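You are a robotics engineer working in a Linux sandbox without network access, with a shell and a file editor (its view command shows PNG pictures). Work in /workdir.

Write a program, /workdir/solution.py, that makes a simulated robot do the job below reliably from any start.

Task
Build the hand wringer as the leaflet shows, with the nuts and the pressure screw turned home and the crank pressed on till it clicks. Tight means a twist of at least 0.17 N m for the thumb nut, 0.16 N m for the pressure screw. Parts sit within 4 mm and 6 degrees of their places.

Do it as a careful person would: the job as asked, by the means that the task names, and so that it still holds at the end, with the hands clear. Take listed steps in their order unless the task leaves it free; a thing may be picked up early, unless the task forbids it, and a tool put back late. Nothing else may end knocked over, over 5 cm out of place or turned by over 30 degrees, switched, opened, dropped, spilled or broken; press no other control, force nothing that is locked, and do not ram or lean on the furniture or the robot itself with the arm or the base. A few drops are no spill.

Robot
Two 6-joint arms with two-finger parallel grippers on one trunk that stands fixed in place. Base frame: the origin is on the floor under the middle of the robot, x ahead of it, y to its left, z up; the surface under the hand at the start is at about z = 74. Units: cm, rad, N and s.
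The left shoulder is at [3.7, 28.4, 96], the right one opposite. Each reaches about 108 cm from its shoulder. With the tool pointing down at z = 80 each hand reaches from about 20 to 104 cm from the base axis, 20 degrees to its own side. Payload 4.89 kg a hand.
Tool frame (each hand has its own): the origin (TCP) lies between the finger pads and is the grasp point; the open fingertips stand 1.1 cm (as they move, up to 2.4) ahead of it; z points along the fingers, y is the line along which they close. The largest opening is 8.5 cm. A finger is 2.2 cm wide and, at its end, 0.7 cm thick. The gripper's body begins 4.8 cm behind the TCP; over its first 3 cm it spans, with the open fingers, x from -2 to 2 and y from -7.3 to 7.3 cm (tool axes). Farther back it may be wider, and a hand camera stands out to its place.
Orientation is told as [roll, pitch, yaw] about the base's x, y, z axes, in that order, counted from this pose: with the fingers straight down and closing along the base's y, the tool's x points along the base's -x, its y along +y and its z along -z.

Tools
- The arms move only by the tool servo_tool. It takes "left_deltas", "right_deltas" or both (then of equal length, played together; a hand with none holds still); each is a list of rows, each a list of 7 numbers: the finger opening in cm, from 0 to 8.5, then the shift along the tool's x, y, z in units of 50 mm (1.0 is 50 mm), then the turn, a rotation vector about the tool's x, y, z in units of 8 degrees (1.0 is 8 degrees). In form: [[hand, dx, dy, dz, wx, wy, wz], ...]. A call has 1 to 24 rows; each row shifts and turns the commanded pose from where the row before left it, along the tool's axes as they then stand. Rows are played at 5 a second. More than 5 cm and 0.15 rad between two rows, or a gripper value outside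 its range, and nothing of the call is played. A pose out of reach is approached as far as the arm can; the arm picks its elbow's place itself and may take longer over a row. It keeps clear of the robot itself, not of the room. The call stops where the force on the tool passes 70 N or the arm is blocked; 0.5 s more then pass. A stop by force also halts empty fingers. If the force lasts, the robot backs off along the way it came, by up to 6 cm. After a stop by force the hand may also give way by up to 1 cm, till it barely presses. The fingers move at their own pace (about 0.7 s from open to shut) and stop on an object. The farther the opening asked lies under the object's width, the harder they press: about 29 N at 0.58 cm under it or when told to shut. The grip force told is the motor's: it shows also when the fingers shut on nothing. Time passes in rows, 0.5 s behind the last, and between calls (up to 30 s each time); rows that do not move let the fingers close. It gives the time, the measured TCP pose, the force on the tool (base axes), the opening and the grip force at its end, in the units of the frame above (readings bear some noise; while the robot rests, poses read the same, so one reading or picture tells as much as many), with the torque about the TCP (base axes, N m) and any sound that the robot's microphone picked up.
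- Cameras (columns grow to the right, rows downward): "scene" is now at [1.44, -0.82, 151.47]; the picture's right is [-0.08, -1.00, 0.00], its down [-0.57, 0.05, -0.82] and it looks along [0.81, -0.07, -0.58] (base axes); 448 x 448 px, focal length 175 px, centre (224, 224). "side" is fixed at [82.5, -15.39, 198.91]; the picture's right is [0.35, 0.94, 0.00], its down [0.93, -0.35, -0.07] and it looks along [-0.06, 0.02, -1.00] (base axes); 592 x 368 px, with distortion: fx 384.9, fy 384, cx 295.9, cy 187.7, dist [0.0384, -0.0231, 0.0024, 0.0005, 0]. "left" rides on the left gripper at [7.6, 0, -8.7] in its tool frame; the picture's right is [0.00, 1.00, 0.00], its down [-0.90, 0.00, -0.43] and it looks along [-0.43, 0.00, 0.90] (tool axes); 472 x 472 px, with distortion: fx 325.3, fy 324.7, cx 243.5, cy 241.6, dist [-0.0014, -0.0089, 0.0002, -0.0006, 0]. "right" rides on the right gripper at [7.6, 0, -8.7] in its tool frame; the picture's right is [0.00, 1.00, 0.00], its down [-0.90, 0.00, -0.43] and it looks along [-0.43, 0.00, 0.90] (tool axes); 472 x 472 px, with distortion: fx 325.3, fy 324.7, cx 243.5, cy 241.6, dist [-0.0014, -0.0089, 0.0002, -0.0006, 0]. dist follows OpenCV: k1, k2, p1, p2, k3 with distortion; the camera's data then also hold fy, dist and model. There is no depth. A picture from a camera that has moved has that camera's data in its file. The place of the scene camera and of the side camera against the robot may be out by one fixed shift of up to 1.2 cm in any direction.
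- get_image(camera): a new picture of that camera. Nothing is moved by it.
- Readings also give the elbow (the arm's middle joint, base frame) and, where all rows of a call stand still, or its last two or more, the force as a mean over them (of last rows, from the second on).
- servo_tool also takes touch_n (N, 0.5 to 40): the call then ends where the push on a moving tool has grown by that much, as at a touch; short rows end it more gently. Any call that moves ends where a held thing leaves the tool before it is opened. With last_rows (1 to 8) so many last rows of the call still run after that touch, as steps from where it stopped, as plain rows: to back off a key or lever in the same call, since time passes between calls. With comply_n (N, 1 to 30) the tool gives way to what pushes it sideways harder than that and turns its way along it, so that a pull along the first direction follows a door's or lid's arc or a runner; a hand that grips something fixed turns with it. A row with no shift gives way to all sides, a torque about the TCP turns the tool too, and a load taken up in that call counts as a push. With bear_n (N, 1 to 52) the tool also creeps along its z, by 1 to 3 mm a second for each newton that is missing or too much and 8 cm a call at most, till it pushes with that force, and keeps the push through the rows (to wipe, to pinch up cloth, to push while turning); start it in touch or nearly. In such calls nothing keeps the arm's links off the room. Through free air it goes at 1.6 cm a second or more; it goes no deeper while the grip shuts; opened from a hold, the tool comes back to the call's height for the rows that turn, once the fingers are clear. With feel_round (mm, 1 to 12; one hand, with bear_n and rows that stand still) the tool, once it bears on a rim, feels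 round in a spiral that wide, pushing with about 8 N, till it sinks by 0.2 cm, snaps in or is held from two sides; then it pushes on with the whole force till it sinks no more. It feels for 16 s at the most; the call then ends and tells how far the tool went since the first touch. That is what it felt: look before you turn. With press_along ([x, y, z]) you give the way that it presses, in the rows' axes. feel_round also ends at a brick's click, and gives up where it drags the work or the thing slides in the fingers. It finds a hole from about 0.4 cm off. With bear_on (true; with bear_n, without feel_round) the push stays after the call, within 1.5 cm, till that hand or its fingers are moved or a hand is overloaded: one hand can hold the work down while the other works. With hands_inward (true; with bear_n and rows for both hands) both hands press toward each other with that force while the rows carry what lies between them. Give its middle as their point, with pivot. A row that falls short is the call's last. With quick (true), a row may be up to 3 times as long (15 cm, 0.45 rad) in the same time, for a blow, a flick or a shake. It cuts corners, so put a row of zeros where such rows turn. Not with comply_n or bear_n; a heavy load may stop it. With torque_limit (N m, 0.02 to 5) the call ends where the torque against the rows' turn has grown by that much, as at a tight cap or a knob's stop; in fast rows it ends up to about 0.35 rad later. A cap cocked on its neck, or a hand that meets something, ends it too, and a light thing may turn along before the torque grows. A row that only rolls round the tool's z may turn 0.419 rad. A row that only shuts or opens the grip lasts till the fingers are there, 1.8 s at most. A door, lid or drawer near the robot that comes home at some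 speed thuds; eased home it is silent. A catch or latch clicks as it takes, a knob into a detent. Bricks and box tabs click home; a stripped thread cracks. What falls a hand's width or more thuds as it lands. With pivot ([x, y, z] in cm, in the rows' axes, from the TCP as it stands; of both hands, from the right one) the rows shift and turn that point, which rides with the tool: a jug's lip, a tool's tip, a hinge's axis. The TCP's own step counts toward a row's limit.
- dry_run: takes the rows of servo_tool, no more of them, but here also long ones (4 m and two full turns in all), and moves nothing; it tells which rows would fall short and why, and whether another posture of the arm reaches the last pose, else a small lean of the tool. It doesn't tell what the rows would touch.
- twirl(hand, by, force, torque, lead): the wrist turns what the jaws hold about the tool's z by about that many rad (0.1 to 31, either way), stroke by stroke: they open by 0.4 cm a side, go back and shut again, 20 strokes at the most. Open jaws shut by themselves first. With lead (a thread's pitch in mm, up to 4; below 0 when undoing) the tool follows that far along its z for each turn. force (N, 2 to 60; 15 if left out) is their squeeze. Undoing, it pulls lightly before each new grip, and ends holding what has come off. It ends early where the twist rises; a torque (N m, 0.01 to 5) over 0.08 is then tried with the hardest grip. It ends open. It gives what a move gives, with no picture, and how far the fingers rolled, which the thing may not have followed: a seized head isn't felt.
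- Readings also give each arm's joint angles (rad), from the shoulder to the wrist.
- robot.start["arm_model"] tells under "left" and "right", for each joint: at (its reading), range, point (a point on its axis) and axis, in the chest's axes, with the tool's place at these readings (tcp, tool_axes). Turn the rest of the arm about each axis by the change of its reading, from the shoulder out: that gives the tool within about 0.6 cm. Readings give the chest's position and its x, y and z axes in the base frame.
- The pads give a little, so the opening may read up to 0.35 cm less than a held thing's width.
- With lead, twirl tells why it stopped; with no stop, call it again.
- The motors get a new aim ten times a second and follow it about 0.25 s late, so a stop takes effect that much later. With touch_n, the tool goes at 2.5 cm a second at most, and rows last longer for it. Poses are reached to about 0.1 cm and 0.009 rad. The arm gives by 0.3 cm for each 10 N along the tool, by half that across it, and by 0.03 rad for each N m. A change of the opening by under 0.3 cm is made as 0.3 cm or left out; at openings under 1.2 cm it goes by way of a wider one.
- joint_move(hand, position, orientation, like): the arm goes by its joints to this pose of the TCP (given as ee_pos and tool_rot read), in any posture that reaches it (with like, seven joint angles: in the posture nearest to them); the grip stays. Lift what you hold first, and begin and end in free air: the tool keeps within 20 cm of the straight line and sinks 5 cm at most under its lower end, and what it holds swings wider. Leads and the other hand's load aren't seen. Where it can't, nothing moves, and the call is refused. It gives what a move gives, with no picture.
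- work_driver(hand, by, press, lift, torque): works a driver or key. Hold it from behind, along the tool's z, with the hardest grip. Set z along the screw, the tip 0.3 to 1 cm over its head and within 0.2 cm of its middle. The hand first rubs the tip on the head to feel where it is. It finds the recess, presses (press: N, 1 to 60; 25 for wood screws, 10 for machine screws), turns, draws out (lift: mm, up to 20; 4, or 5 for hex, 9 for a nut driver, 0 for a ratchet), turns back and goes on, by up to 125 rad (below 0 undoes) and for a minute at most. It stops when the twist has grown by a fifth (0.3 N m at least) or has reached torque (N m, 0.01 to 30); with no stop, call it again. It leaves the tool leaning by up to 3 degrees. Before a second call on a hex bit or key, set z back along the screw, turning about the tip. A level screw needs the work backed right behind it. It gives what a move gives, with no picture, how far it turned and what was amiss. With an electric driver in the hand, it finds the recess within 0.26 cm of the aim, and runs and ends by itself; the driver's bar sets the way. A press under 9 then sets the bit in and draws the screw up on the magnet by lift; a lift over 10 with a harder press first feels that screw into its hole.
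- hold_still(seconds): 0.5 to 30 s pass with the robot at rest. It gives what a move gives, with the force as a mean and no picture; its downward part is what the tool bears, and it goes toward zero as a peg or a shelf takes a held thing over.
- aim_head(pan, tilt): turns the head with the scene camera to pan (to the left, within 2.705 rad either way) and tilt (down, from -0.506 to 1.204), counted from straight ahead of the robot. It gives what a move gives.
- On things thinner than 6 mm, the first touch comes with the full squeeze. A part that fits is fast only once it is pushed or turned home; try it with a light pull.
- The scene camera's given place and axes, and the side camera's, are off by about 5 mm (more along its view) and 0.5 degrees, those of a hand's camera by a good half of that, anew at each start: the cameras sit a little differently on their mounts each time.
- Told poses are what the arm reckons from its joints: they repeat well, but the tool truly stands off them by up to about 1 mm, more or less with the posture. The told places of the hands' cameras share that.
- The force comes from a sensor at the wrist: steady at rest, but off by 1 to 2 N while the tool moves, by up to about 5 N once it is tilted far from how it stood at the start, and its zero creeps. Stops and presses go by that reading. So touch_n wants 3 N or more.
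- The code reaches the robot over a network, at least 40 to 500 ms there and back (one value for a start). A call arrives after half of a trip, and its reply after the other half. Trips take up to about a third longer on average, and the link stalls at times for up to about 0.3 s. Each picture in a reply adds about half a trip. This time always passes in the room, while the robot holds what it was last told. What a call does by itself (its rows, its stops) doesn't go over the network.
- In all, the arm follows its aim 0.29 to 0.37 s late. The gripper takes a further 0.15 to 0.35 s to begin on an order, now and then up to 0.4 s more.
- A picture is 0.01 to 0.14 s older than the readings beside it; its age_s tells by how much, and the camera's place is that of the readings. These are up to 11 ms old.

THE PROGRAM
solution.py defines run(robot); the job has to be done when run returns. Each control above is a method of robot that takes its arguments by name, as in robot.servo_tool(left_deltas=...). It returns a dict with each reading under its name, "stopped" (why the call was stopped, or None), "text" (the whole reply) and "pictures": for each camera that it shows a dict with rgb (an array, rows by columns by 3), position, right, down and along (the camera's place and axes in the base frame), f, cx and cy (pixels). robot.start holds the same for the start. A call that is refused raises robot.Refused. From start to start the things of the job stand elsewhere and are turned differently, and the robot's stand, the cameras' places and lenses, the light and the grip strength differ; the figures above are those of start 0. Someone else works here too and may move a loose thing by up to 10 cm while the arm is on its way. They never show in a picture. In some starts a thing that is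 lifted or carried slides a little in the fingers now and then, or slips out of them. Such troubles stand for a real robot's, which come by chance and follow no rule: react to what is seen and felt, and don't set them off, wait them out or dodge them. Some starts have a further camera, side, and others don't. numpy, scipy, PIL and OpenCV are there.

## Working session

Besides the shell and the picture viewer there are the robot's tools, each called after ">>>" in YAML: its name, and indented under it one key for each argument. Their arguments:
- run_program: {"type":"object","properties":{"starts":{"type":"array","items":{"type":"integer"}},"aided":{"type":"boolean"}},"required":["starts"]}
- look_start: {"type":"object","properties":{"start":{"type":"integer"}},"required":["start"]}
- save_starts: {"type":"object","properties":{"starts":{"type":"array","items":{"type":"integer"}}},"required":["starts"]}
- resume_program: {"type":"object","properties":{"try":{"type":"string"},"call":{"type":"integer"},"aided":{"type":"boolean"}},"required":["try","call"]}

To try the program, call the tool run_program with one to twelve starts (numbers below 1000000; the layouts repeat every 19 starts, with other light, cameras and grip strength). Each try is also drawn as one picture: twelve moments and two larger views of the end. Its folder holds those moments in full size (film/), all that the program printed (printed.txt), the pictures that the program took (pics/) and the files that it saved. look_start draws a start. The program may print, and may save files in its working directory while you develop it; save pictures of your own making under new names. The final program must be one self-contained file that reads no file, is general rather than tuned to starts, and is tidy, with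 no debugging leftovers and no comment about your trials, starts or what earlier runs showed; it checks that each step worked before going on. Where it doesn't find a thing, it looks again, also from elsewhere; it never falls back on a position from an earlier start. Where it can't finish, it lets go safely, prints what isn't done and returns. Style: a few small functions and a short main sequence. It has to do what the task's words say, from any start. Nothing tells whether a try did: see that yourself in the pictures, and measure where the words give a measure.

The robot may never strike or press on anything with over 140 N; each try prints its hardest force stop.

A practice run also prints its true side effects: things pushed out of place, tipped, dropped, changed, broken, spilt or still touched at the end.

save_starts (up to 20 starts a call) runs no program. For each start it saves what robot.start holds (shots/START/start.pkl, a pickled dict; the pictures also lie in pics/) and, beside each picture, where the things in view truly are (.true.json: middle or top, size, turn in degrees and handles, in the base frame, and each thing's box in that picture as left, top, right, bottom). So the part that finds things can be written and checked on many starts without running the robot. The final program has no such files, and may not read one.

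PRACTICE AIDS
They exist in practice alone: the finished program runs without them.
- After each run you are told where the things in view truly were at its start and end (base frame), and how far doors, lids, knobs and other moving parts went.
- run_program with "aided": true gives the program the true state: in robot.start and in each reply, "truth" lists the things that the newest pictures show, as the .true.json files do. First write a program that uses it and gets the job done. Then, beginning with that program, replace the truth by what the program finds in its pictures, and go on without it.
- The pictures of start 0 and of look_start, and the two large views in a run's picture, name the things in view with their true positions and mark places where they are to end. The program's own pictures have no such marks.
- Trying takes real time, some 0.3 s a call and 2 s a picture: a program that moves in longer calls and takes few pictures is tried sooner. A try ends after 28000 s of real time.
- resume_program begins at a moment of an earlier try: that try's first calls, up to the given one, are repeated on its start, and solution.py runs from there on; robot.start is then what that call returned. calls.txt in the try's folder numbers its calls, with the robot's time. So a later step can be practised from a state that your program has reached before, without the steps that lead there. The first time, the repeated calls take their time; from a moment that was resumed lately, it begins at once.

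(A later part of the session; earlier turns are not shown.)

```bash
cd /workdir; ls -la . src dev dev/exp runs; wc -l src/*.py dev/*.py dev/exp/*.py solution.py
```

```text
.:
total 44
drwxr-xr-x  8 agent agent 4096 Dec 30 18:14 .
drwxr-xr-x 22 root  root  4096 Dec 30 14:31 ..
drwxr-xr-x  5 agent agent 4096 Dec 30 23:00 dev
drwxr-xr-x  2 agent agent 4096 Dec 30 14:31 pics
drwxr-xr-x 23 agent agent 4096 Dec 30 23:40 runs
drwxr-xr-x 21 agent agent 4096 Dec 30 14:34 shots
-rw-r--r--  1 agent agent 3823 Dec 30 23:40 solution.py
drwxr-xr-x  2 agent agent 4096 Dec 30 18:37 src
drwxr-xr-x  3 agent agent 4096 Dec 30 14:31 start0

dev:
total 92
drwxr-xr-x 5 agent agent 4096 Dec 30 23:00 .
drwxr-xr-x 8 agent agent 4096 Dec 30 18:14 ..
drwxr-xr-x 2 agent agent 4096 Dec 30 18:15 __pycache__
-rw-r--r-- 1 agent agent 1416 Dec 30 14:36 bot.py
-rw-r--r-- 1 agent agent 1302 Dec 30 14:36 cam.py
drwxr-xr-x 2 agent agent 4096 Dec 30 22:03 exp
-rw-r--r-- 1 agent agent 5340 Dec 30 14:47 geom_models.py
-rw-r--r-- 1 agent agent 4779 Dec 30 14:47 geomfit.py
-rwxr-xr-x 1 agent agent  357 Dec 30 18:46 lg.sh
-rw-r--r-- 1 agent agent 3802 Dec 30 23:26 lib.py
-rw-r--r-- 1 agent agent  843 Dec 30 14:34 mont.py
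-rw-r--r-- 1 agent agent 1000 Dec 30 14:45 rect.py
-rw-r--r-- 1 agent agent  461 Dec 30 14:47 t1.py
-rw-r--r-- 1 agent agent 2454 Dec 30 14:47 t2.py
-rw-r--r-- 1 agent agent 1312 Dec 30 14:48 t3.py
-rw-r--r-- 1 agent agent 2437 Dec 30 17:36 t4.py
-rw-r--r-- 1 agent agent  933 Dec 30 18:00 t5.py
-rw-r--r-- 1 agent agent  841 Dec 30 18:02 t6.py
-rw-r--r-- 1 agent agent  555 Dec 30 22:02 t7.py
-rw-r--r-- 1 agent agent  499 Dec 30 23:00 t8.py
drwxr-xr-x 2 agent agent 4096 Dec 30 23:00 tmp

dev/exp:
total 20
drwxr-xr-x 2 agent agent  4096 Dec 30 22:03 .
drwxr-xr-x 5 agent agent  4096 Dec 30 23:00 ..
-rw-r--r-- 1 agent agent 12167 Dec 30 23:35 common.py

runs:
total 92
drwxr-xr-x 23 agent agent 4096 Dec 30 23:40 .
drwxr-xr-x  8 agent agent 4096 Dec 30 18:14 ..
drwxr-xr-x  4 agent agent 4096 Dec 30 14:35 002_start0
drwxr-xr-x  4 agent agent 4096 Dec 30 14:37 003_start1
drwxr-xr-x  4 agent agent 4096 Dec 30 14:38 004_start1
drwxr-xr-x  4 agent agent 4096 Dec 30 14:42 005_start1
drwxr-xr-x  4 agent agent 4096 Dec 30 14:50 006_start1
drwxr-xr-x  6 agent agent 4096 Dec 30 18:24 007_start1
drwxr-xr-x  6 agent agent 4096 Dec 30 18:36 008_start1
drwxr-xr-x  6 agent agent 4096 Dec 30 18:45 009_start1
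drwxr-xr-x  6 agent agent 4096 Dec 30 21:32 010_start1
drwxr-xr-x  4 agent agent 4096 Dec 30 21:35 011_start1
drwxr-xr-x  4 agent agent 4096 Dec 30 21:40 012_start1
drwxr-xr-x  4 agent agent 4096 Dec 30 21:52 013_start1
drwxr-xr-x  6 agent agent 4096 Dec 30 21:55 014_start1
drwxr-xr-x  6 agent agent 4096 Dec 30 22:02 015_start1
drwxr-xr-x  6 agent agent 4096 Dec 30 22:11 016_start1
drwxr-xr-x  6 agent agent 4096 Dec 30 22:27 017_start1
drwxr-xr-x  6 agent agent 4096 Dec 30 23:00 018_start1
drwxr-xr-x  6 agent agent 4096 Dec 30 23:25 019_start1
drwxr-xr-x  6 agent agent 4096 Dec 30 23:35 020_start1
drwxr-xr-x  6 agent agent 4096 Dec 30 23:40 021_start1
drwxr-xr-x  6 agent agent 4096 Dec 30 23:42 022_start1

src:
total 56
drwxr-xr-x 2 agent agent 4096 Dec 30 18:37 .
drwxr-xr-x 8 agent agent 4096 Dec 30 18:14 ..
-rw-r--r-- 1 agent agent 6647 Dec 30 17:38 a_geometry.py
-rw-r--r-- 1 agent agent 8122 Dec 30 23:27 b_parts.py
-rw-r--r-- 1 agent agent 8862 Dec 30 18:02 c_vision.py
-rw-r--r-- 1 agent agent 8621 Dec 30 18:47 d_arms.py
-rw-r--r-- 1 agent agent 6118 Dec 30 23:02 f_handling.py
  167 src/a_geometry.py
  157 src/b_parts.py
  173 src/c_vision.py
  183 src/d_arms.py
  140 src/f_handling.py
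   29 dev/bot.py
   28 dev/cam.py
   63 dev/geom_models.py
   73 dev/geomfit.py
   52 dev/lib.py
   14 dev/mont.py
   16 dev/rect.py
    8 dev/t1.py
   40 dev/t2.py
   24 dev/t3.py
   44 dev/t4.py
   18 dev/t5.py
   13 dev/t6.py
    7 dev/t7.py
    8 dev/t8.py
  213 dev/exp/common.py
   58 solution.py
 1528 total
```

```bash
cd /workdir; cat src/a_geometry.py src/b_parts.py
```

```text
import functools
import itertools

import cv2
import numpy as np
from scipy.spatial import ConvexHull
from scipy.spatial.transform import Rotation

X, Y, Z = np.eye(3)
PI = np.pi


# ---------------------------------------------------------------- poses (4 x 4 matrices, cm and rad)

def pose(place=(0, 0, 0), turn=(0, 0, 0)):
    """The pose with this place and this rotation vector."""
    T = np.eye(4)
    T[:3, :3] = cv2.Rodrigues(np.array(turn, float))[0]
    T[:3, 3] = place
    return T


def shift(x=0.0, y=0.0, z=0.0):
    return pose((x, y, z))


def spin(axis, angle):
    return pose(turn=angle * axis)


def inv(T):
    out = np.eye(4)
    out[:3, :3] = T[:3, :3].T
    out[:3, 3] = -T[:3, :3].T @ T[:3, 3]
    return out


def apply(T, points):
    return np.asarray(points, float) @ T[:3, :3].T + T[:3, 3]


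def turn_of(T):
    return Rotation.from_matrix(T[:3, :3]).as_rotvec()


def yaw_of(T):
    return np.arctan2(T[1, 0], T[0, 0])


def wrap(angle, period=2 * PI):
    return (angle + period / 2) % period - period / 2


def unit(v):
    return v / np.maximum(np.linalg.norm(v, axis=-1, keepdims=True), 1e-12)


def gap(A, B):
    """The distance and the angle between two poses."""
    return np.linalg.norm(A[:3, 3] - B[:3, 3]), np.linalg.norm(turn_of(inv(A) @ B))


# ---------------------------------------------------------------- shapes

def box(xs, ys, zs):
    return np.array(list(itertools.product(xs, ys, zs)), float)


def prism(axis, span, outline):
    """An outline in the two other axes, drawn out along an axis (0, 1 or 2)."""
    return np.array([np.insert(np.array(p, float), axis, s) for s in span for p in outline])


def lathe(axis, profile, centre=(0, 0), sides=24):
    """A round piece about an axis from (radius, height) pairs."""
    a = np.arange(sides) * 2 * PI / sides
    circle = np.c_[np.cos(a), np.sin(a)]
    return np.vstack([prism(axis, [h], r * circle + centre) for r, h in profile])


def mirrored(pieces, *axes):
    for axis in axes:
        pieces = pieces + [p * (1 - 2 * np.eye(3)[axis]) for p in pieces]
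    return pieces


class Shape:
    """A rigid thing: convex pieces, flat rings drawn on them (holes, rims) and points along all edges."""

    def __init__(self, pieces, rings=(), step=0.25):
        self.corners = np.vstack(list(pieces) + list(rings))
        self.low, self.high = self.corners.min(0), self.corners.max(0)
        self.centre = (self.low + self.high) / 2
        self.radius = np.linalg.norm(self.corners - self.centre, axis=1).max()
        self.planes, edges, first = [], [], 0
        for piece in pieces:
            hull = ConvexHull(piece)
            self.planes.append(np.unique(hull.equations.round(5), axis=0))
            for f, g in ((f, g) for f, near in enumerate(hull.neighbors) for g in near if f < g):
                n, m = hull.equations[[f, g], :3]
                if n @ m < 0.9995:
                    edges.append((*(np.intersect1d(*hull.simplices[[f, g]]) + first), n, m, n @ m < 0.9, False))
            first += len(piece)
        for ring in rings:
            n = unit(np.cross(ring[1] - ring[0], ring[2] - ring[0]))
            edges += [(first + k, first + (k + 1) % len(ring), n, -n, True, True) for k in range(len(ring))]
            first += len(ring)
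        self.all_planes, self.firsts = np.vstack(self.planes), np.cumsum([0, *map(len, self.planes[:-1])])
        self.sample_edges(*map(np.array, zip(*edges)), step)
        probes = np.vstack([self.corners, self.points])
        self.probes = probes[np.unique(np.round(probes / 0.5), axis=0, return_index=True)[1]]

    def sample_edges(self, i, j, n, m, sharp, drawn, step):
        run = self.corners[j] - self.corners[i]
        length = np.linalg.norm(run, axis=1)
        count = np.ceil(length / step).astype(int)
        e = np.repeat(np.arange(len(i)), count)
        t = np.concatenate([(np.arange(c) + 0.5) / c for c in count])
        points, along = self.corners[i[e]] + t[:, None] * run[e], unit(run)[e]
        side = np.cross(along, n[e])
        angles = np.arange(16) * PI / 8 + 0.1
        filled = sum(self.depth(points + 0.02 * (np.cos(a) * n[e] + np.sin(a) * side)) > 0 for a in angles)
        own = np.arccos(np.clip(np.sum(n[e] * m[e], 1), -1, 1)) < 0.46
        keep = drawn[e] | ((filled < 15) & ((filled != 8) | own))
        e = e[keep]
        self.points, self.along, self.faces = points[keep], along[keep], np.array([n[e], m[e]])
        self.sharp, self.drawn, self.length = sharp[e], drawn[e], (length / count)[e]
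        self.ends, self.t = (i[e], j[e]), t[keep]  # dev

    def depth(self, points):
        """How far points lie inside (below zero: about how far outside)."""
        outside = self.all_planes[:, :3] @ points.T + self.all_planes[:, 3:]
        return -np.maximum.reduceat(outside, self.firsts).min(0)

    def distance(self, points, within):
        """About how far the nearest of the points is from the shape, if that is less than `within`."""
        near = np.all((points > self.low - within) & (points < self.high + within), axis=1)
        return min(within, -self.depth(points[near]).max()) if near.any() else within

    def hides(self, eye, points, slack=0.04):
        """Which points are hidden from the eye by this shape (all in its own axes)."""
        rays = points - eye
        reach = np.linalg.norm(rays, axis=1)
        rays = rays / reach[:, None]
        hidden = np.zeros(len(points), bool)
        near = np.flatnonzero(np.linalg.norm(np.cross(rays, self.centre - eye), axis=1) < self.radius)
        for p in self.planes if len(near) else ():
            slope = rays[near] @ p[:, :3].T
            t = -(p[:, :3] @ eye + p[:, 3] + slack) / np.where(np.abs(slope) < 1e-9, 1e-9, slope)
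            enter, leave = np.where(slope < 0, t, 0).max(1), np.where(slope >= 0, t, 1e9).min(1)
            hidden[near] |= enter < np.minimum(leave, reach[near])
        return hidden

    def facing(self, eye):
        """The edge points that would show from the eye if nothing stood in the way."""
        a, b = np.sum(self.faces * (eye - self.points), axis=2) > 0
        return np.flatnonzero((a != b) | (self.sharp & a))


def clearance(these, those, within=3.0):
    """The least distance between two lists of (shape, pose), if that is less than `within`."""
    for (a, A), (b, B) in itertools.product(these, those):
        between = inv(B) @ A
        if np.linalg.norm(apply(between, a.centre) - b.centre) < a.radius + b.radius + within:
            within = b.distance(apply(between, a.probes), within)
            within = a.distance(apply(inv(between), b.probes), within)
    return within


# ---------------------------------------------------------------- the shapes of the parts and of the hand
# A part's axes are the frame's once it is fitted: x toward the crank, y to the back, z up.

def ring(axis, radius, height, centre=(0, 0)):
    return lathe(axis, [(radius, height)], centre)


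def frame_shape():
    post = np.vstack([box((10.2, 12.2), (1.55, 3.35), (1.45, 18.78)), box((10.4, 12.0), (1.75, 3.15), (19.18,))])
    stud = lathe(2, [(0.29, 19.18), (0.29, 21.8)], (11.2, 2.45), 12)
    bracket = prism(0, (10.6, 11.8), [(3.35, 8.25), (8.3, 8.25), (8.3, 7.47), (3.35, 4.2)])
    gusset = prism(0, (10.6, 11.8), [(3.35, 1.45), (6.57, 1.45), (3.35, 6.9)])
    pin = lathe(2, [(0.33, 8.25), (0.33, 9.46)], (11.2, 6.2), 12)
    sill = box((10.2, 12.2), (-1.55, 1.55), (1.45, 6.9))
    side_rib = prism(0, (-6.05, 6.05), [(2.9, 1.45), (3.29, 1.45), (3.29, 2.07)])
    end_rib = prism(1, (-1.78, 1.78), [(8.6, 1.45), (9.24, 1.45), (9.24, 2.07)])
    base = box((-13.5, 13.5), (-7, 7), (0.42, 1.45))
    return Shape([base] + mirrored([post, stud, bracket, gusset, pin], 0, 1)
                 + mirrored([sill, end_rib], 0) + mirrored([side_rib], 1))


def bearing_shape(height, groove_over, groove_under):
    low, high = 0.6 * groove_under, height - 0.6 * groove_over
    cheek = [(1.5, 0), (1.5, height), (0.63 + 0.3 * groove_over, height), (0.63, high + 0.17 * groove_over),
             (0.63, low - 0.2 * groove_under), (0.63 + 0.3 * groove_under, 0)]
    return Shape([box((-1.46, 1.46), (-0.63, 0.63), (low, high))] + mirrored([prism(0, (-1.46, 1.46), cheek)], 1)
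                 + mirrored([box((1.05, 1.46), (1.5, 2.1), (0, height))], 0, 1), step=0.15)


def pan_shape():
    def rim(a, b, r, z):
        turns = [(k * PI / 2 + t, k) for k in range(4) for t in np.linspace(0, PI / 2, 5)]
        return np.array([((a - r) * (1, -1, -1, 1)[k] + r * np.cos(t), (b - r) * (1, 1, -1, -1)[k] + r * np.sin(t), z)
                         for t, k in turns])
    return Shape([np.vstack([rim(8.5, 2.8, 0.55, 1.8), rim(8.38, 2.69, 0.55, 0)])], [rim(8.22, 2.52, 0.35, 1.8)])


def roller_shape(crank_end):
    return Shape([lathe(0, [(1.75, -8), (1.9, -7.85), (1.9, 7.85), (1.75, 8)]), lathe(0, [(0.83, -9.6), (0.83, 9.6)]),
                  lathe(0, [(0.55, -13.1), (0.55, crank_end)])])


def spring_shape():
    back = [(0, 2.6), (2.2, 2.6), (5.0, 2.27), (7.46, 1.68), (9.6, 1.0), (13.13, 1.0)]
    leaf = [prism(1, (-1.3, 1.3), [a, b, (b[0], b[1] - 0.48), (a[0], a[1] - 0.48)]) for a, b in zip(back, back[1:])]
    hook = prism(1, (-1.3, 1.3), [(13.13, 1.0), (13.38, 0.7), (13.38, 0), (13.15, 0), (13.1, 0.52)])
    return Shape(mirrored(leaf + [hook], 0) + [lathe(2, [(0.3, 2.6), (0.3, 3.2)], sides=12)])


def bridge_shape():
    arm = prism(1, (-1.4, 1.4), [(0, 0), (0, 1.85), (9.8, 1.2), (9.8, 0)])
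    return Shape(mirrored([box((9.8, 12.6), (-3.6, 3.6), (0, 1.2)), arm], 0) + [lathe(2, [(1.8, 0), (1.8, 2.0)])],
                 mirrored([ring(2, 0.44, 1.2, (11.2, 2.45))], 0, 1) + [ring(2, 0.69, 2.0)])


def board_shape():
    return Shape([box((-12.4, 12.4), (-2.2, 2.2), (0, 1.1))], mirrored([ring(2, 0.57, 1.1, (11.2, 0))], 0))


def nut_shape():
    return Shape([lathe(2, [(1.22, 0.4), (1.22, 1.5)]), lathe(2, [(0.97, 0), (0.97, 0.4)])], [ring(2, 0.3, 1.5)], 0.15)


def screw_shape():
    bar = np.vstack([box((-x, x), (-y, y), (5.21 - z, 5.21 + z))
                     for x, y, z in ((2.5, 0.16, 0.5), (2.26, 0.4, 0.5), (2.26, 0.16, 0.74))])
    return Shape([bar, lathe(2, [(0.88, 4.02), (0.88, 5.78)]),
                  lathe(2, [(0.28, 0), (0.43, 0.25), (0.43, 4.02)], sides=16)], step=0.15)


def crank_shape():
    handle = lathe(0, [(0.85, 0.5), (1.09, 1.45), (1.09, 4.65), (0.64, 5.5)], (0, -6))
    return Shape([lathe(0, [(1.05, -1.7), (1.05, 0.5)]), box((-0.5, 0.5), (-0.6, 0.6), (-6, 0)),
                  lathe(0, [(0.89, -0.5), (0.89, 0.5)], (0, -6)), handle], [ring(0, 0.77, -1.7)], 0.15)


def knuckle(opening):
    """The y and z of a finger's knuckle in the tool's axes."""
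    out = opening / 2 - 0.57
    return 1.32 + out, np.sqrt(5.749 ** 2 - out ** 2) - 7.75


def fingertip(opening):
    """How far the fingertips stand ahead of the TCP."""
    return knuckle(opening)[1] + 4.45


@functools.lru_cache(maxsize=None)
def hand_shape(opening, camera=True):
    y, z = knuckle(opening)
    pad = box((-1.1, 1.1), (opening / 2, opening / 2 + 0.8), (z + 0.7, z + 4.45))
    finger = prism(0, (-1.35, 1.35), [(y - 0.6, z - 0.5), (y - 0.55, z + 0.7), (y, z + 3.2), (y + 0.55, z + 3.0),
                                      (y + 2.4, z - 0.3), (y + 2.3, z - 1.2)])
    links = prism(0, (-1.95, 1.95), [(0.7, -7.8), (y - 0.6, z + 0.2), (y, z + 0.6), (y + 0.6, z + 0.2),
                                     (y + 2.4, z - 0.6), (6.8, -6.4), (6.8, -9.2), (3, -9.2)])
    body = [box((-3, 3), (-3.9, 3.9), (-9, -6.4)), lathe(2, [(4, -20), (4, -9)], sides=8)]
    return Shape(mirrored([pad, finger, links], 1) + body + camera * [box((3, 9.6), (-2.2, 2.2), (-12.5, -7.7))],
                 step=0.5)


def pads_shape(opening):
    """Just those edges of the two pads that the hand's camera sees sharply."""
    y, z = opening / 2, knuckle(opening)[1] + 0.7
    pads = Shape(mirrored([box((-1.1, 1.1), (y + 0.15, y + 0.66), (z, z + 3.41)),
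                           box((-1.1, 1.1), (y, y + 0.15), (z, z + 3.76))], 1), step=0.1)
    side, ahead = np.abs(pads.points[:, 1]) - y, pads.points[:, 2] - z
    strip = (side > 0.14) & (pads.points[:, 0] > 1.09) & (ahead < 3.42)
    far_edge = (side < 0.01) & (pads.points[:, 0] < -1.09) & (ahead > 0.1) & (ahead < 3.1)
    tip = (side < 0.01) & (np.abs(pads.points[:, 0]) < 0.55) & (ahead > 3.7)
    pads.length = pads.length * (strip | far_edge | tip)
    return pads


class Kind:
    """A kind of part.

    `pinches` are the ways to hold it, each as a point, the line along which the pads close, and the width there.
    `alike` are the turns after which it fits its seat as before.
    """

    def __init__(self, name, shape, count, pinches=(), alike=(np.eye(4),)):
        self.name, self.shape, self.count, self.pinches, self.alike = name, shape, count, pinches, alike


def turns(axis, count):
    return [spin(axis, 2 * PI * k / count) for k in range(count)]


def pinches(points, axis, width):
    return [(np.array(point, float), axis, width) for point in points]


def all_round(z, width):
    return [(z * Z, turn[:3, 0], width) for turn in turns(Z, 12)[:6]]


HALF_TURNS = turns(Z, 2)
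ROLLS = [spin(X, 0.2 * k) for k in range(-3, 4)]
FRAME = Kind("frame", frame_shape(), 1)
PAN = Kind("drip pan", pan_shape(), 1, pinches([(x, 0, 1.65) for x in (0, -2, 2)], Y, 5.55), HALF_TURNS)
BRONZE = Kind("bronze bearing", bearing_shape(1.8, True, False), 2, pinches([(0, 0, 1.2)], X, 2.92), HALF_TURNS)
MIDDLE = Kind("middle bearing", bearing_shape(3.8, True, True), 2, pinches([(0, 0, 2.8)], X, 2.92), HALF_TURNS)
TOP = Kind("top bearing", bearing_shape(2.2, False, True), 2, pinches([(0, 0, 1.8)], X, 2.92), HALF_TURNS)
DRIVE_ROLLER = Kind("drive roller", roller_shape(15.6), 1, pinches([(x, 0, -0.3) for x in (0.3, -0.7, 1.3)], Y, 3.8),
                    ROLLS)
TOP_ROLLER = Kind("top roller", roller_shape(13.1), 1, pinches([(x, 0, -0.3) for x in (0, -1, 1)], Y, 3.8),
                  [a @ b for a in HALF_TURNS for b in ROLLS])
SPRING = Kind("leaf spring", spring_shape(), 1, pinches([(0, 0, 2.0)], Y, 2.6), HALF_TURNS)
CUP = Kind("thrust cup", Shape([lathe(2, [(1.19, 0), (1.19, 1.38)])], step=0.15), 1, all_round(1.05, 2.38), turns(Z, 12))
BRIDGE = Kind("bridge", bridge_shape(), 1, pinches([(0, 0, 1.1)], Y, 3.6), HALF_TURNS)
NUT = Kind("thumb nut", nut_shape(), 4, all_round(1.1, 2.44), turns(Z, 12))
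SCREW = Kind("pressure screw", screw_shape(), 1, pinches([(0, 0, 3.0)], X, 0.9), turns(Z, 12))
BOARD = Kind("feed board", board_shape(), 2, pinches([(x, 0, 0.95) for x in (0, -3, 3)], Y, 4.4), HALF_TURNS)
CRANK = Kind("crank", crank_shape(), 1, pinches([(0, 0, z) for z in (-2.6, -3.3)], X, 1.0), turns(X, 24))
PUCK = Kind("screw stand", Shape([lathe(2, [(2.4, 0), (2.4, 2.38)])], [ring(2, 0.61, 2.38)]), 1)
```

```bash
cd /workdir; cat src/c_vision.py src/d_arms.py
```

```text
# ---------------------------------------------------------------- pictures and edge fitting

def camera_pose(picture):
    T = shift(*picture["position"])
    T[:3, :3] = Rotation.from_matrix(np.array([picture[k] for k in ("right", "down", "along")]).T).as_matrix()
    return T


class View:
    """A picture, the pose of its camera, and the shapes of the hand that took it."""

    def __init__(self, picture, camera, blockers=()):
        self.rgb = picture["rgb"].astype(np.float32)
        smooth = cv2.GaussianBlur(self.rgb, (0, 0), 0.6)
        self.slopes = [cv2.Scharr(smooth, -1, *d) / 32 for d in ((1, 0), (0, 1))]
        self.focal = np.array([picture["f"], picture.get("fy", picture["f"])])
        self.middle = np.array([picture["cx"], picture["cy"]])
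        self.dist = np.array(picture.get("dist", np.zeros(5)), float)
        self.pose, self.blockers = camera, list(blockers)

    def project(self, points):
        k1, k2, p1, p2, k3 = self.dist
        points = apply(inv(self.pose), points)
        depth = np.maximum(points[..., 2], 1e-3)
        x, y = np.clip(points[..., 0] / depth, -2, 2), np.clip(points[..., 1] / depth, -2, 2)
        r = x * x + y * y
        u = x * k + 2 * p1 * x * y + p2 * (r + 2 * x * x)
        v = y * k + 2 * p2 * x * y + p1 * (r + 2 * y * y)
        return np.stack([u, v], -1) * self.focal + self.middle

    def holds(self, uv, border=4):
        return np.all((uv > border) & (uv < np.array(self.rgb.shape[1::-1]) - 1 - border), axis=-1)

    def clear(self, points, others=()):
        """Which points are in the picture and hidden neither by the hand nor by the others."""
        free = self.holds(self.project(points))
        for things, slack in ((self.blockers, -0.05), (others, 0.04)):
            for shape, T in things:
                back = inv(T)
                free[free] = ~shape.hides(apply(back, self.pose[:3, 3]), apply(back, points[free]), slack)
        return free

    def edges(self, shape, T, others=()):
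        """The indices of the shape's edge points that show in this picture."""
        front = shape.facing(apply(inv(T), self.pose[:3, 3]))
        return front[self.clear(apply(T, shape.points[front]), [(shape, T), *others])]

    def profiles(self, uv, normals, steps):
        """At steps along each normal: the colour slope across the edge, and how clear an edge that is (0 to 1)."""
        places = (uv[:, None] + steps[:, None] * normals[:, None]).astype(np.float32)
        gx, gy = (cv2.remap(g, places, None, cv2.INTER_CUBIC) for g in self.slopes)
        nx, ny = normals[:, 0, None, None], normals[:, 1, None, None]
        across = np.linalg.norm(gx * nx + gy * ny, axis=2)
        clearness = np.clip(across - np.linalg.norm(gy * nx - gx * ny, axis=2) - 1.2, 0, None)
        return across, clearness / (clearness + 6)


class Outline:
    """The edges of a shape as one picture should show them."""

    def __init__(self, view, shape, T, seen):
        self.view, self.points = view, apply(T, shape.points[seen])
        self.uv = view.project(self.points)
        run = (view.project(self.points + 0.01 * shape.along[seen] @ T[:3, :3].T) - self.uv) / 0.01
        self.normals = unit(run[:, ::-1] * (1, -1))
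        self.weights = np.minimum(np.linalg.norm(run, axis=1) * shape.length[seen], 6) / 6

    def levers(self, axes):
        """How far each edge moves in the picture per shift and turn of the shape in these axes."""
        moves = [(self.view.project(self.points + 0.01 * a) - self.uv) / 0.01 for a in axes[:3, :3].T]
        slide = np.stack([np.sum(m * self.normals, 1) for m in moves], 1)
        return np.hstack([slide, np.cross(apply(inv(axes), self.points), slide)])

    def ridges(self, reach):
        """Steps along the normals, the clearness of the edges that peak there, and their exact offsets."""
        steps = np.arange(-reach - 0.5, reach + 0.6, 0.5)
        across, clearness = self.view.profiles(self.uv, self.normals, steps)
        left, mid, right = across[:, :-2], across[:, 1:-1], across[:, 2:]
        fine = np.clip(0.25 * (right - left) / np.maximum(2 * mid - left - right, 1e-6), -0.25, 0.25)
        return clearness[:, 1:-1] * ((mid >= left) & (mid > right)), steps[1:-1] + fine

    def nearest(self, reach):
        """For each point the offset of the likeliest true edge, and that edge's clearness."""
        clearness, offsets = self.ridges(reach)
        best = np.arange(len(offsets)), np.argmax(clearness * np.exp(-0.5 * (offsets / reach) ** 2), axis=1)
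        return offsets[best], clearness[best]


SAMPLES = np.random.default_rng(0).normal(size=(3000, 6))


def rough_steps(outlines, axes, spread, count):
    """The few shifts and turns within the spread that lay the outlines best onto edges."""
    levers = np.vstack([o.levers(axes) for o in outlines])
    weights = np.concatenate([o.weights for o in outlines])
    swing = np.sqrt(np.average(np.square(levers) @ np.square(spread), weights=weights))
    reach = int(np.clip(3 * swing, 4, 40))
    ridges = np.vstack([o.ridges(reach)[0] for o in outlines]).astype(np.float32)
    some = slice(None, None, 1 + len(weights) // 400)
    levers, weights, ridges = levers[some], weights[some] / weights[some].sum(), ridges[some]

    def merits(steps, blur):
        soft = cv2.GaussianBlur(cv2.dilate(ridges, np.ones((1, 1 + 2 * int(blur)))), (0, 1), blur, sigmaY=0.01)
        at = np.clip(np.round(2 * (steps @ levers.T + reach)).astype(int), 0, soft.shape[1] - 1)
        return soft[np.arange(len(soft)), at] @ weights * np.exp(-0.01 * np.sum(np.square(steps / spread), 1))

    steps = 1.2 * SAMPLES * spread
    steps = steps[np.argsort(-merits(steps, max(2.0, 0.4 * swing)))[:4 * count]]
    for scale in 0.3, 0.15, 0.07:
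        tries = steps[:, None] + scale * SAMPLES[:150] * spread
        found = merits(tries.reshape(-1, 6), max(1.5, scale * swing)).reshape(len(steps), -1)
        steps = tries[np.arange(len(steps)), found.argmax(1)]
    chosen = []
    for step in steps[np.argsort(-found.max(1))]:
        if all(np.sqrt(np.square(levers @ (step - other)) @ weights) > 1.2 for other in chosen):
            chosen.append(step)
    return chosen[:count]


class Fit:
    """Moves a shape till its edges lie on those in the pictures.

    `sights` are (view, shape) pairs, `T` is where the shape should be, and `spread` tells how far it may be
    from there, as a shift and a turn in `axes`. Gives `pose`, `score` (0 to 1) and `evidence` (edge length).
    """

    def __init__(self, sights, T, axes, spread, others=(), tries=3):
        self.start, self.axes, self.spread, self.others = T, axes, np.maximum(spread, 1e-5), others
        self.pose, self.score, self.evidence, self.step = T, 0.0, 0.0, np.zeros(6)
        self.sights = self.in_sight(sights, T)
        if not self.sights:
            return
        steps = rough_steps(self.outlines(self.step), axes, self.spread, tries)
        self.step = max((self.refine(step, (2.5, 2, 1.5)) for step in steps), key=self.merit)
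        self.sights = self.in_sight(sights, self.moved(self.step))
        if self.sights:
            self.step = self.refine(self.step, (2, 1.5, 1.5))
            self.pose = self.moved(self.step)
            self.score, self.evidence = agreement(self.outlines(self.step))

    def in_sight(self, sights, T):
        seen = [(view, shape, view.edges(shape, T, self.others)) for view, shape in sights]
        return [(view, shape, edges) for view, shape, edges in seen if np.count_nonzero(shape.length[edges]) >= 12]

    def moved(self, step):
        return self.axes @ pose(step[:3], step[3:]) @ inv(self.axes) @ self.start

    def outlines(self, step):
        return [Outline(view, shape, self.moved(step), seen) for view, shape, seen in self.sights]

    def merit(self, step):
        return agreement(self.outlines(step))[0] * np.exp(-0.01 * np.sum(np.square(step / self.spread)))

    def refine(self, step, reaches):
        for reach in reaches:
            matrix, pull = np.diag(self.spread ** -2), -step / self.spread ** 2
            for outline in self.outlines(step):
                offsets, clearness = outline.nearest(reach)
                weights = 3 * outline.weights * clearness / (1 + (offsets / (0.4 * reach)) ** 2) ** 2
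                levers = outline.levers(self.axes)
                matrix, pull = matrix + levers.T * weights @ levers, pull + levers.T @ (weights * offsets)
            step = step + np.linalg.solve(matrix, pull)
        return step


def agreement(outlines):
    """The share of the outlines that lies on clear edges, and their length."""
    hits = [o.weights @ (c * np.exp(-0.5 * (d / 0.7) ** 2)) for o in outlines for d, c in [o.nearest(1.5)]]
    length = sum(o.weights.sum() for o in outlines)
    return sum(hits) / max(length, 1e-6), length


# ---------------------------------------------------------------- the arms

DOWN = spin(Y, PI)
FULL_STRETCH, FULL_ROLL = 80.3, 2.95


class Trouble(Exception):
    """A step didn't go as it should."""


def raised(T, height):
    return shift(z=height) @ T


def between(A, B, share):
    T = A @ pose(turn=share * turn_of(inv(A) @ B))
    T[:3, 3] += share * (B[:3, 3] - A[:3, 3])
    return T


def line(A, B, step=3.5, swing=0.13):
    """The poses on the straight way from A to B, without A."""
    length, angle = gap(A, B)
    count = int(max(1, np.ceil(length / step), np.ceil(angle / swing)))
    return [between(A, B, k / count) for k in range(1, count + 1)]


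class Posture:
    """How an arm stands when its tool is at a pose: `stretch` (shoulder to wrist), `roll` and `joints`."""

    def __init__(self, side, T):
        self.base, wrist = np.array([6.0, 42.0 * side, 96.0]), apply(T, -24.2 * Z)
        out = wrist - self.base
        self.radius = np.hypot(*out[:2])
        self.pan = np.arctan2(out[1], out[0]) + side * np.arcsin(min(1.0, 13.4 / self.radius))
        across = np.array([-np.sin(self.pan), np.cos(self.pan), 0])
        axis = unit(np.cross(T[:3, 2], across))
        inner = wrist - 10 * axis
        outer = inner + 13.4 * side * across
        self.stretch = np.linalg.norm(outer - self.base)
        self.roll = np.arctan2(T[:3, 1] @ axis, -T[:3, 0] @ axis)
        bend = np.arccos(np.clip((39.2 ** 2 + self.stretch ** 2 - 42.5 ** 2) / (78.4 * self.stretch), -1, 1))
        forearm = apply(spin(across, bend), unit(self.base - outer))
        self.joints = np.array([wrist, (wrist + inner) / 2, inner, (inner + outer) / 2, outer,
                                *(outer + k * forearm for k in (8, 16, 24))])
        self.sound = (self.stretch < FULL_STRETCH and self.radius > 28 and abs(self.roll) < FULL_ROLL
                      and abs(T[:3, 2] @ across) < 0.9)


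class Hand:
    """One arm with its gripper and camera. `aim` is the pose last commanded."""

    def __init__(self, bench, name):
        self.bench, self.robot, self.name, self.side = bench, bench.robot, name, 1 if name == "left" else -1
        self.reply, self.opening, self.held, self.hold = self.robot.start, 8.5, None, None
        self.aim = self.pose
        self.told_mount = inv(self.pose) @ camera_pose(self.reply["pictures"][name])
        self.mount = self.told_mount

    def reading(self, what):
        return np.array(self.reply[f"{self.name}_{what}"])

    @property
    def pose(self):
        T = shift(*self.reading("ee_pos"))
        T[:3, :3] = Rotation.from_euler("xyz", self.reading("tool_rot")).as_matrix()
        return T @ DOWN

    def rows(self, poses, openings):
        moves = [inv(A) @ B for A, B in zip([self.aim, *poses], poses)]
        return [[float(v) for v in (opening, *move[:3, 3] / 5, *np.degrees(turn_of(move)) / 8)]
                for move, opening in zip(moves, openings)]

    def play(self, poses, opening=None, **options):
        """Sends the tool through the poses. Gives the reason if it was stopped on the way."""
        openings = np.broadcast_to(self.opening if opening is None else opening, len(poses))
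        for k in range(0, len(poses), 24):
            rows = self.rows(poses[k:k + 24], openings[k:k + 24])
            self.reply = self.robot.servo_tool(**{self.name + "_deltas": rows}, **options)
            self.aim, self.opening = poses[k + len(rows) - 1], rows[-1][0]
            if self.reply["stopped"] or "bear_n" in options:
                self.aim = self.pose
            log(self, len(rows), options)  # dev
            if self.reply["stopped"]:
                return self.reply["stopped"]
        return None

    def rest(self):
        """Lets the arm settle in free air, and takes up any offset between the aim and the tool."""
        self.reply = self.robot.hold_still(seconds=0.5)
        self.aim = self.pose

    def move(self, goal, step=3.5, **options):
        return self.play(line(self.aim, goal, step), **options)

    def grip(self, opening):
        """Sets the fingers and gives the opening that they reach."""
        self.play([self.aim] * 3, float(np.clip(opening, 0, 8.5)))
        return float(self.reading("opening"))

    def look(self):
        """Takes a picture. The view also carries the pose of the tool at that moment."""
        self.rest()
        picture = self.robot.get_image(camera=self.name)["pictures"][self.name]
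        tool = camera_pose(picture) @ inv(self.told_mount)
        view = View(picture, tool @ self.mount, [(hand_shape(round(float(self.reading("opening")), 1), False), tool)])
        view.tool, view.opening = tool, float(self.reading("opening"))
        log_view(self, view)  # dev
        return view

    def calibrate(self):
        """Finds how the camera truly sits on the hand, from the finger pads at three openings."""
        sights = []
        for opening in 2.5, 5.5, 8.5:
            self.grip(opening)
            view = self.look()
            view.pose, view.blockers = self.mount, []
            sights.append((view, pads_shape(view.opening)))
        fit = Fit(sights, np.eye(4), self.mount, [0.25, 0.25, 0.4, 0.005, 0.005, 0.005], tries=5)
        note("calibrate", self.name, fit.step.round(4), round(fit.score, 2))  # dev
        if fit.score > 0.55:
            self.mount = inv(fit.pose) @ self.mount
        return fit.score > 0.55

    def room(self, T, opening, load, obstacles, within=3.0):
        """The clearance of the arm, the hand and its load at a pose; below zero where the arm can't go."""
        posture = Posture(self.side, T)
        if not posture.sound:
            return -9.0
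        body = [(hand_shape(round(opening, 1)), T)] + [(shape, T @ hold) for shape, hold in load]
        for shape, place in obstacles:
            within = shape.distance(apply(inv(place), posture.joints), within + 6) - 6
        return min(clearance(body, obstacles, within), posture.joints[:, 2].min() - 6 - self.bench.table)

    def within_reach(self, T):
        """The pose, drawn toward the shoulder as far as the arm needs."""
        for _ in range(30):
            posture = Posture(self.side, T)
            if posture.stretch < FULL_STRETCH - 0.5:
                break
            T = shift(*unit((posture.base - T[:3, 3]) * (1, 1, 0))) @ T
        return T

    def sweep(self, A, B, step):
        """Like a line, but the wrist rolls the way round that its joint allows."""
        first, last = Posture(self.side, A).roll, Posture(self.side, B).roll
        level_a, level_b = A @ spin(Z, -first), B @ spin(Z, -last)
        length, angle = gap(level_a, level_b)
        count = int(max(1, np.ceil(length / step), np.ceil((angle + abs(last - first)) / 0.135)))
        return [between(level_a, level_b, s) @ spin(Z, first + s * (last - first))
                for s in np.arange(1, count + 1) / count]

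    def route(self, goal, opening):
        """A clear way to the goal that stays as low as it can, or None."""
        load = [(self.held.shape, self.hold)] if self.held else []
        obstacles = self.bench.obstacles(self.held)
        width = float(self.reading("opening")) if self.held else opening
        ends = [(T, self.room(T, width, load, obstacles)) for T in (self.aim, goal)]

        def clear(T, margin):
            need = min([margin] + [room - 0.25 + 0.08 * margin * gap(T, end)[0] for end, room in ends])
            return self.room(T, width, load, obstacles) > max(need, -0.5)

        heights = [0.0, *np.arange(max(self.aim[2, 3], goal[2, 3]), self.bench.table + 50, 4)]
        for (margin, step), height in itertools.product(((2.0, 3.5), (0.5, 1.2)), heights):
            stops = [self.within_reach(raised(T, height - T[2, 3])) if height > T[2, 3] else T for T in (self.aim, goal)]
            legs = [self.sweep(A, B, step) for A, B in zip([self.aim, *stops], [*stops, goal]) if sum(gap(A, B)) > 1e-4]
            if all(clear(T, margin) for leg in legs for T in leg):
                return [T for leg in legs for T in leg + leg[-1:]] or [goal]
        return None

    def travel(self, goal, opening=None):
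        """Goes to a pose in free air, round all that is known to stand in the way."""
        opening = self.opening if opening is None else opening
        way = self.route(goal, opening)
        if way is None:
            raise Trouble(f"the {self.name} hand finds no clear way")
        stopped = self.play(way, opening)
        if stopped or gap(self.pose, goal)[0] > 1.0:
            self.aim = self.pose
            raise Trouble(f"the {self.name} hand was held up on its way ({stopped})")
```

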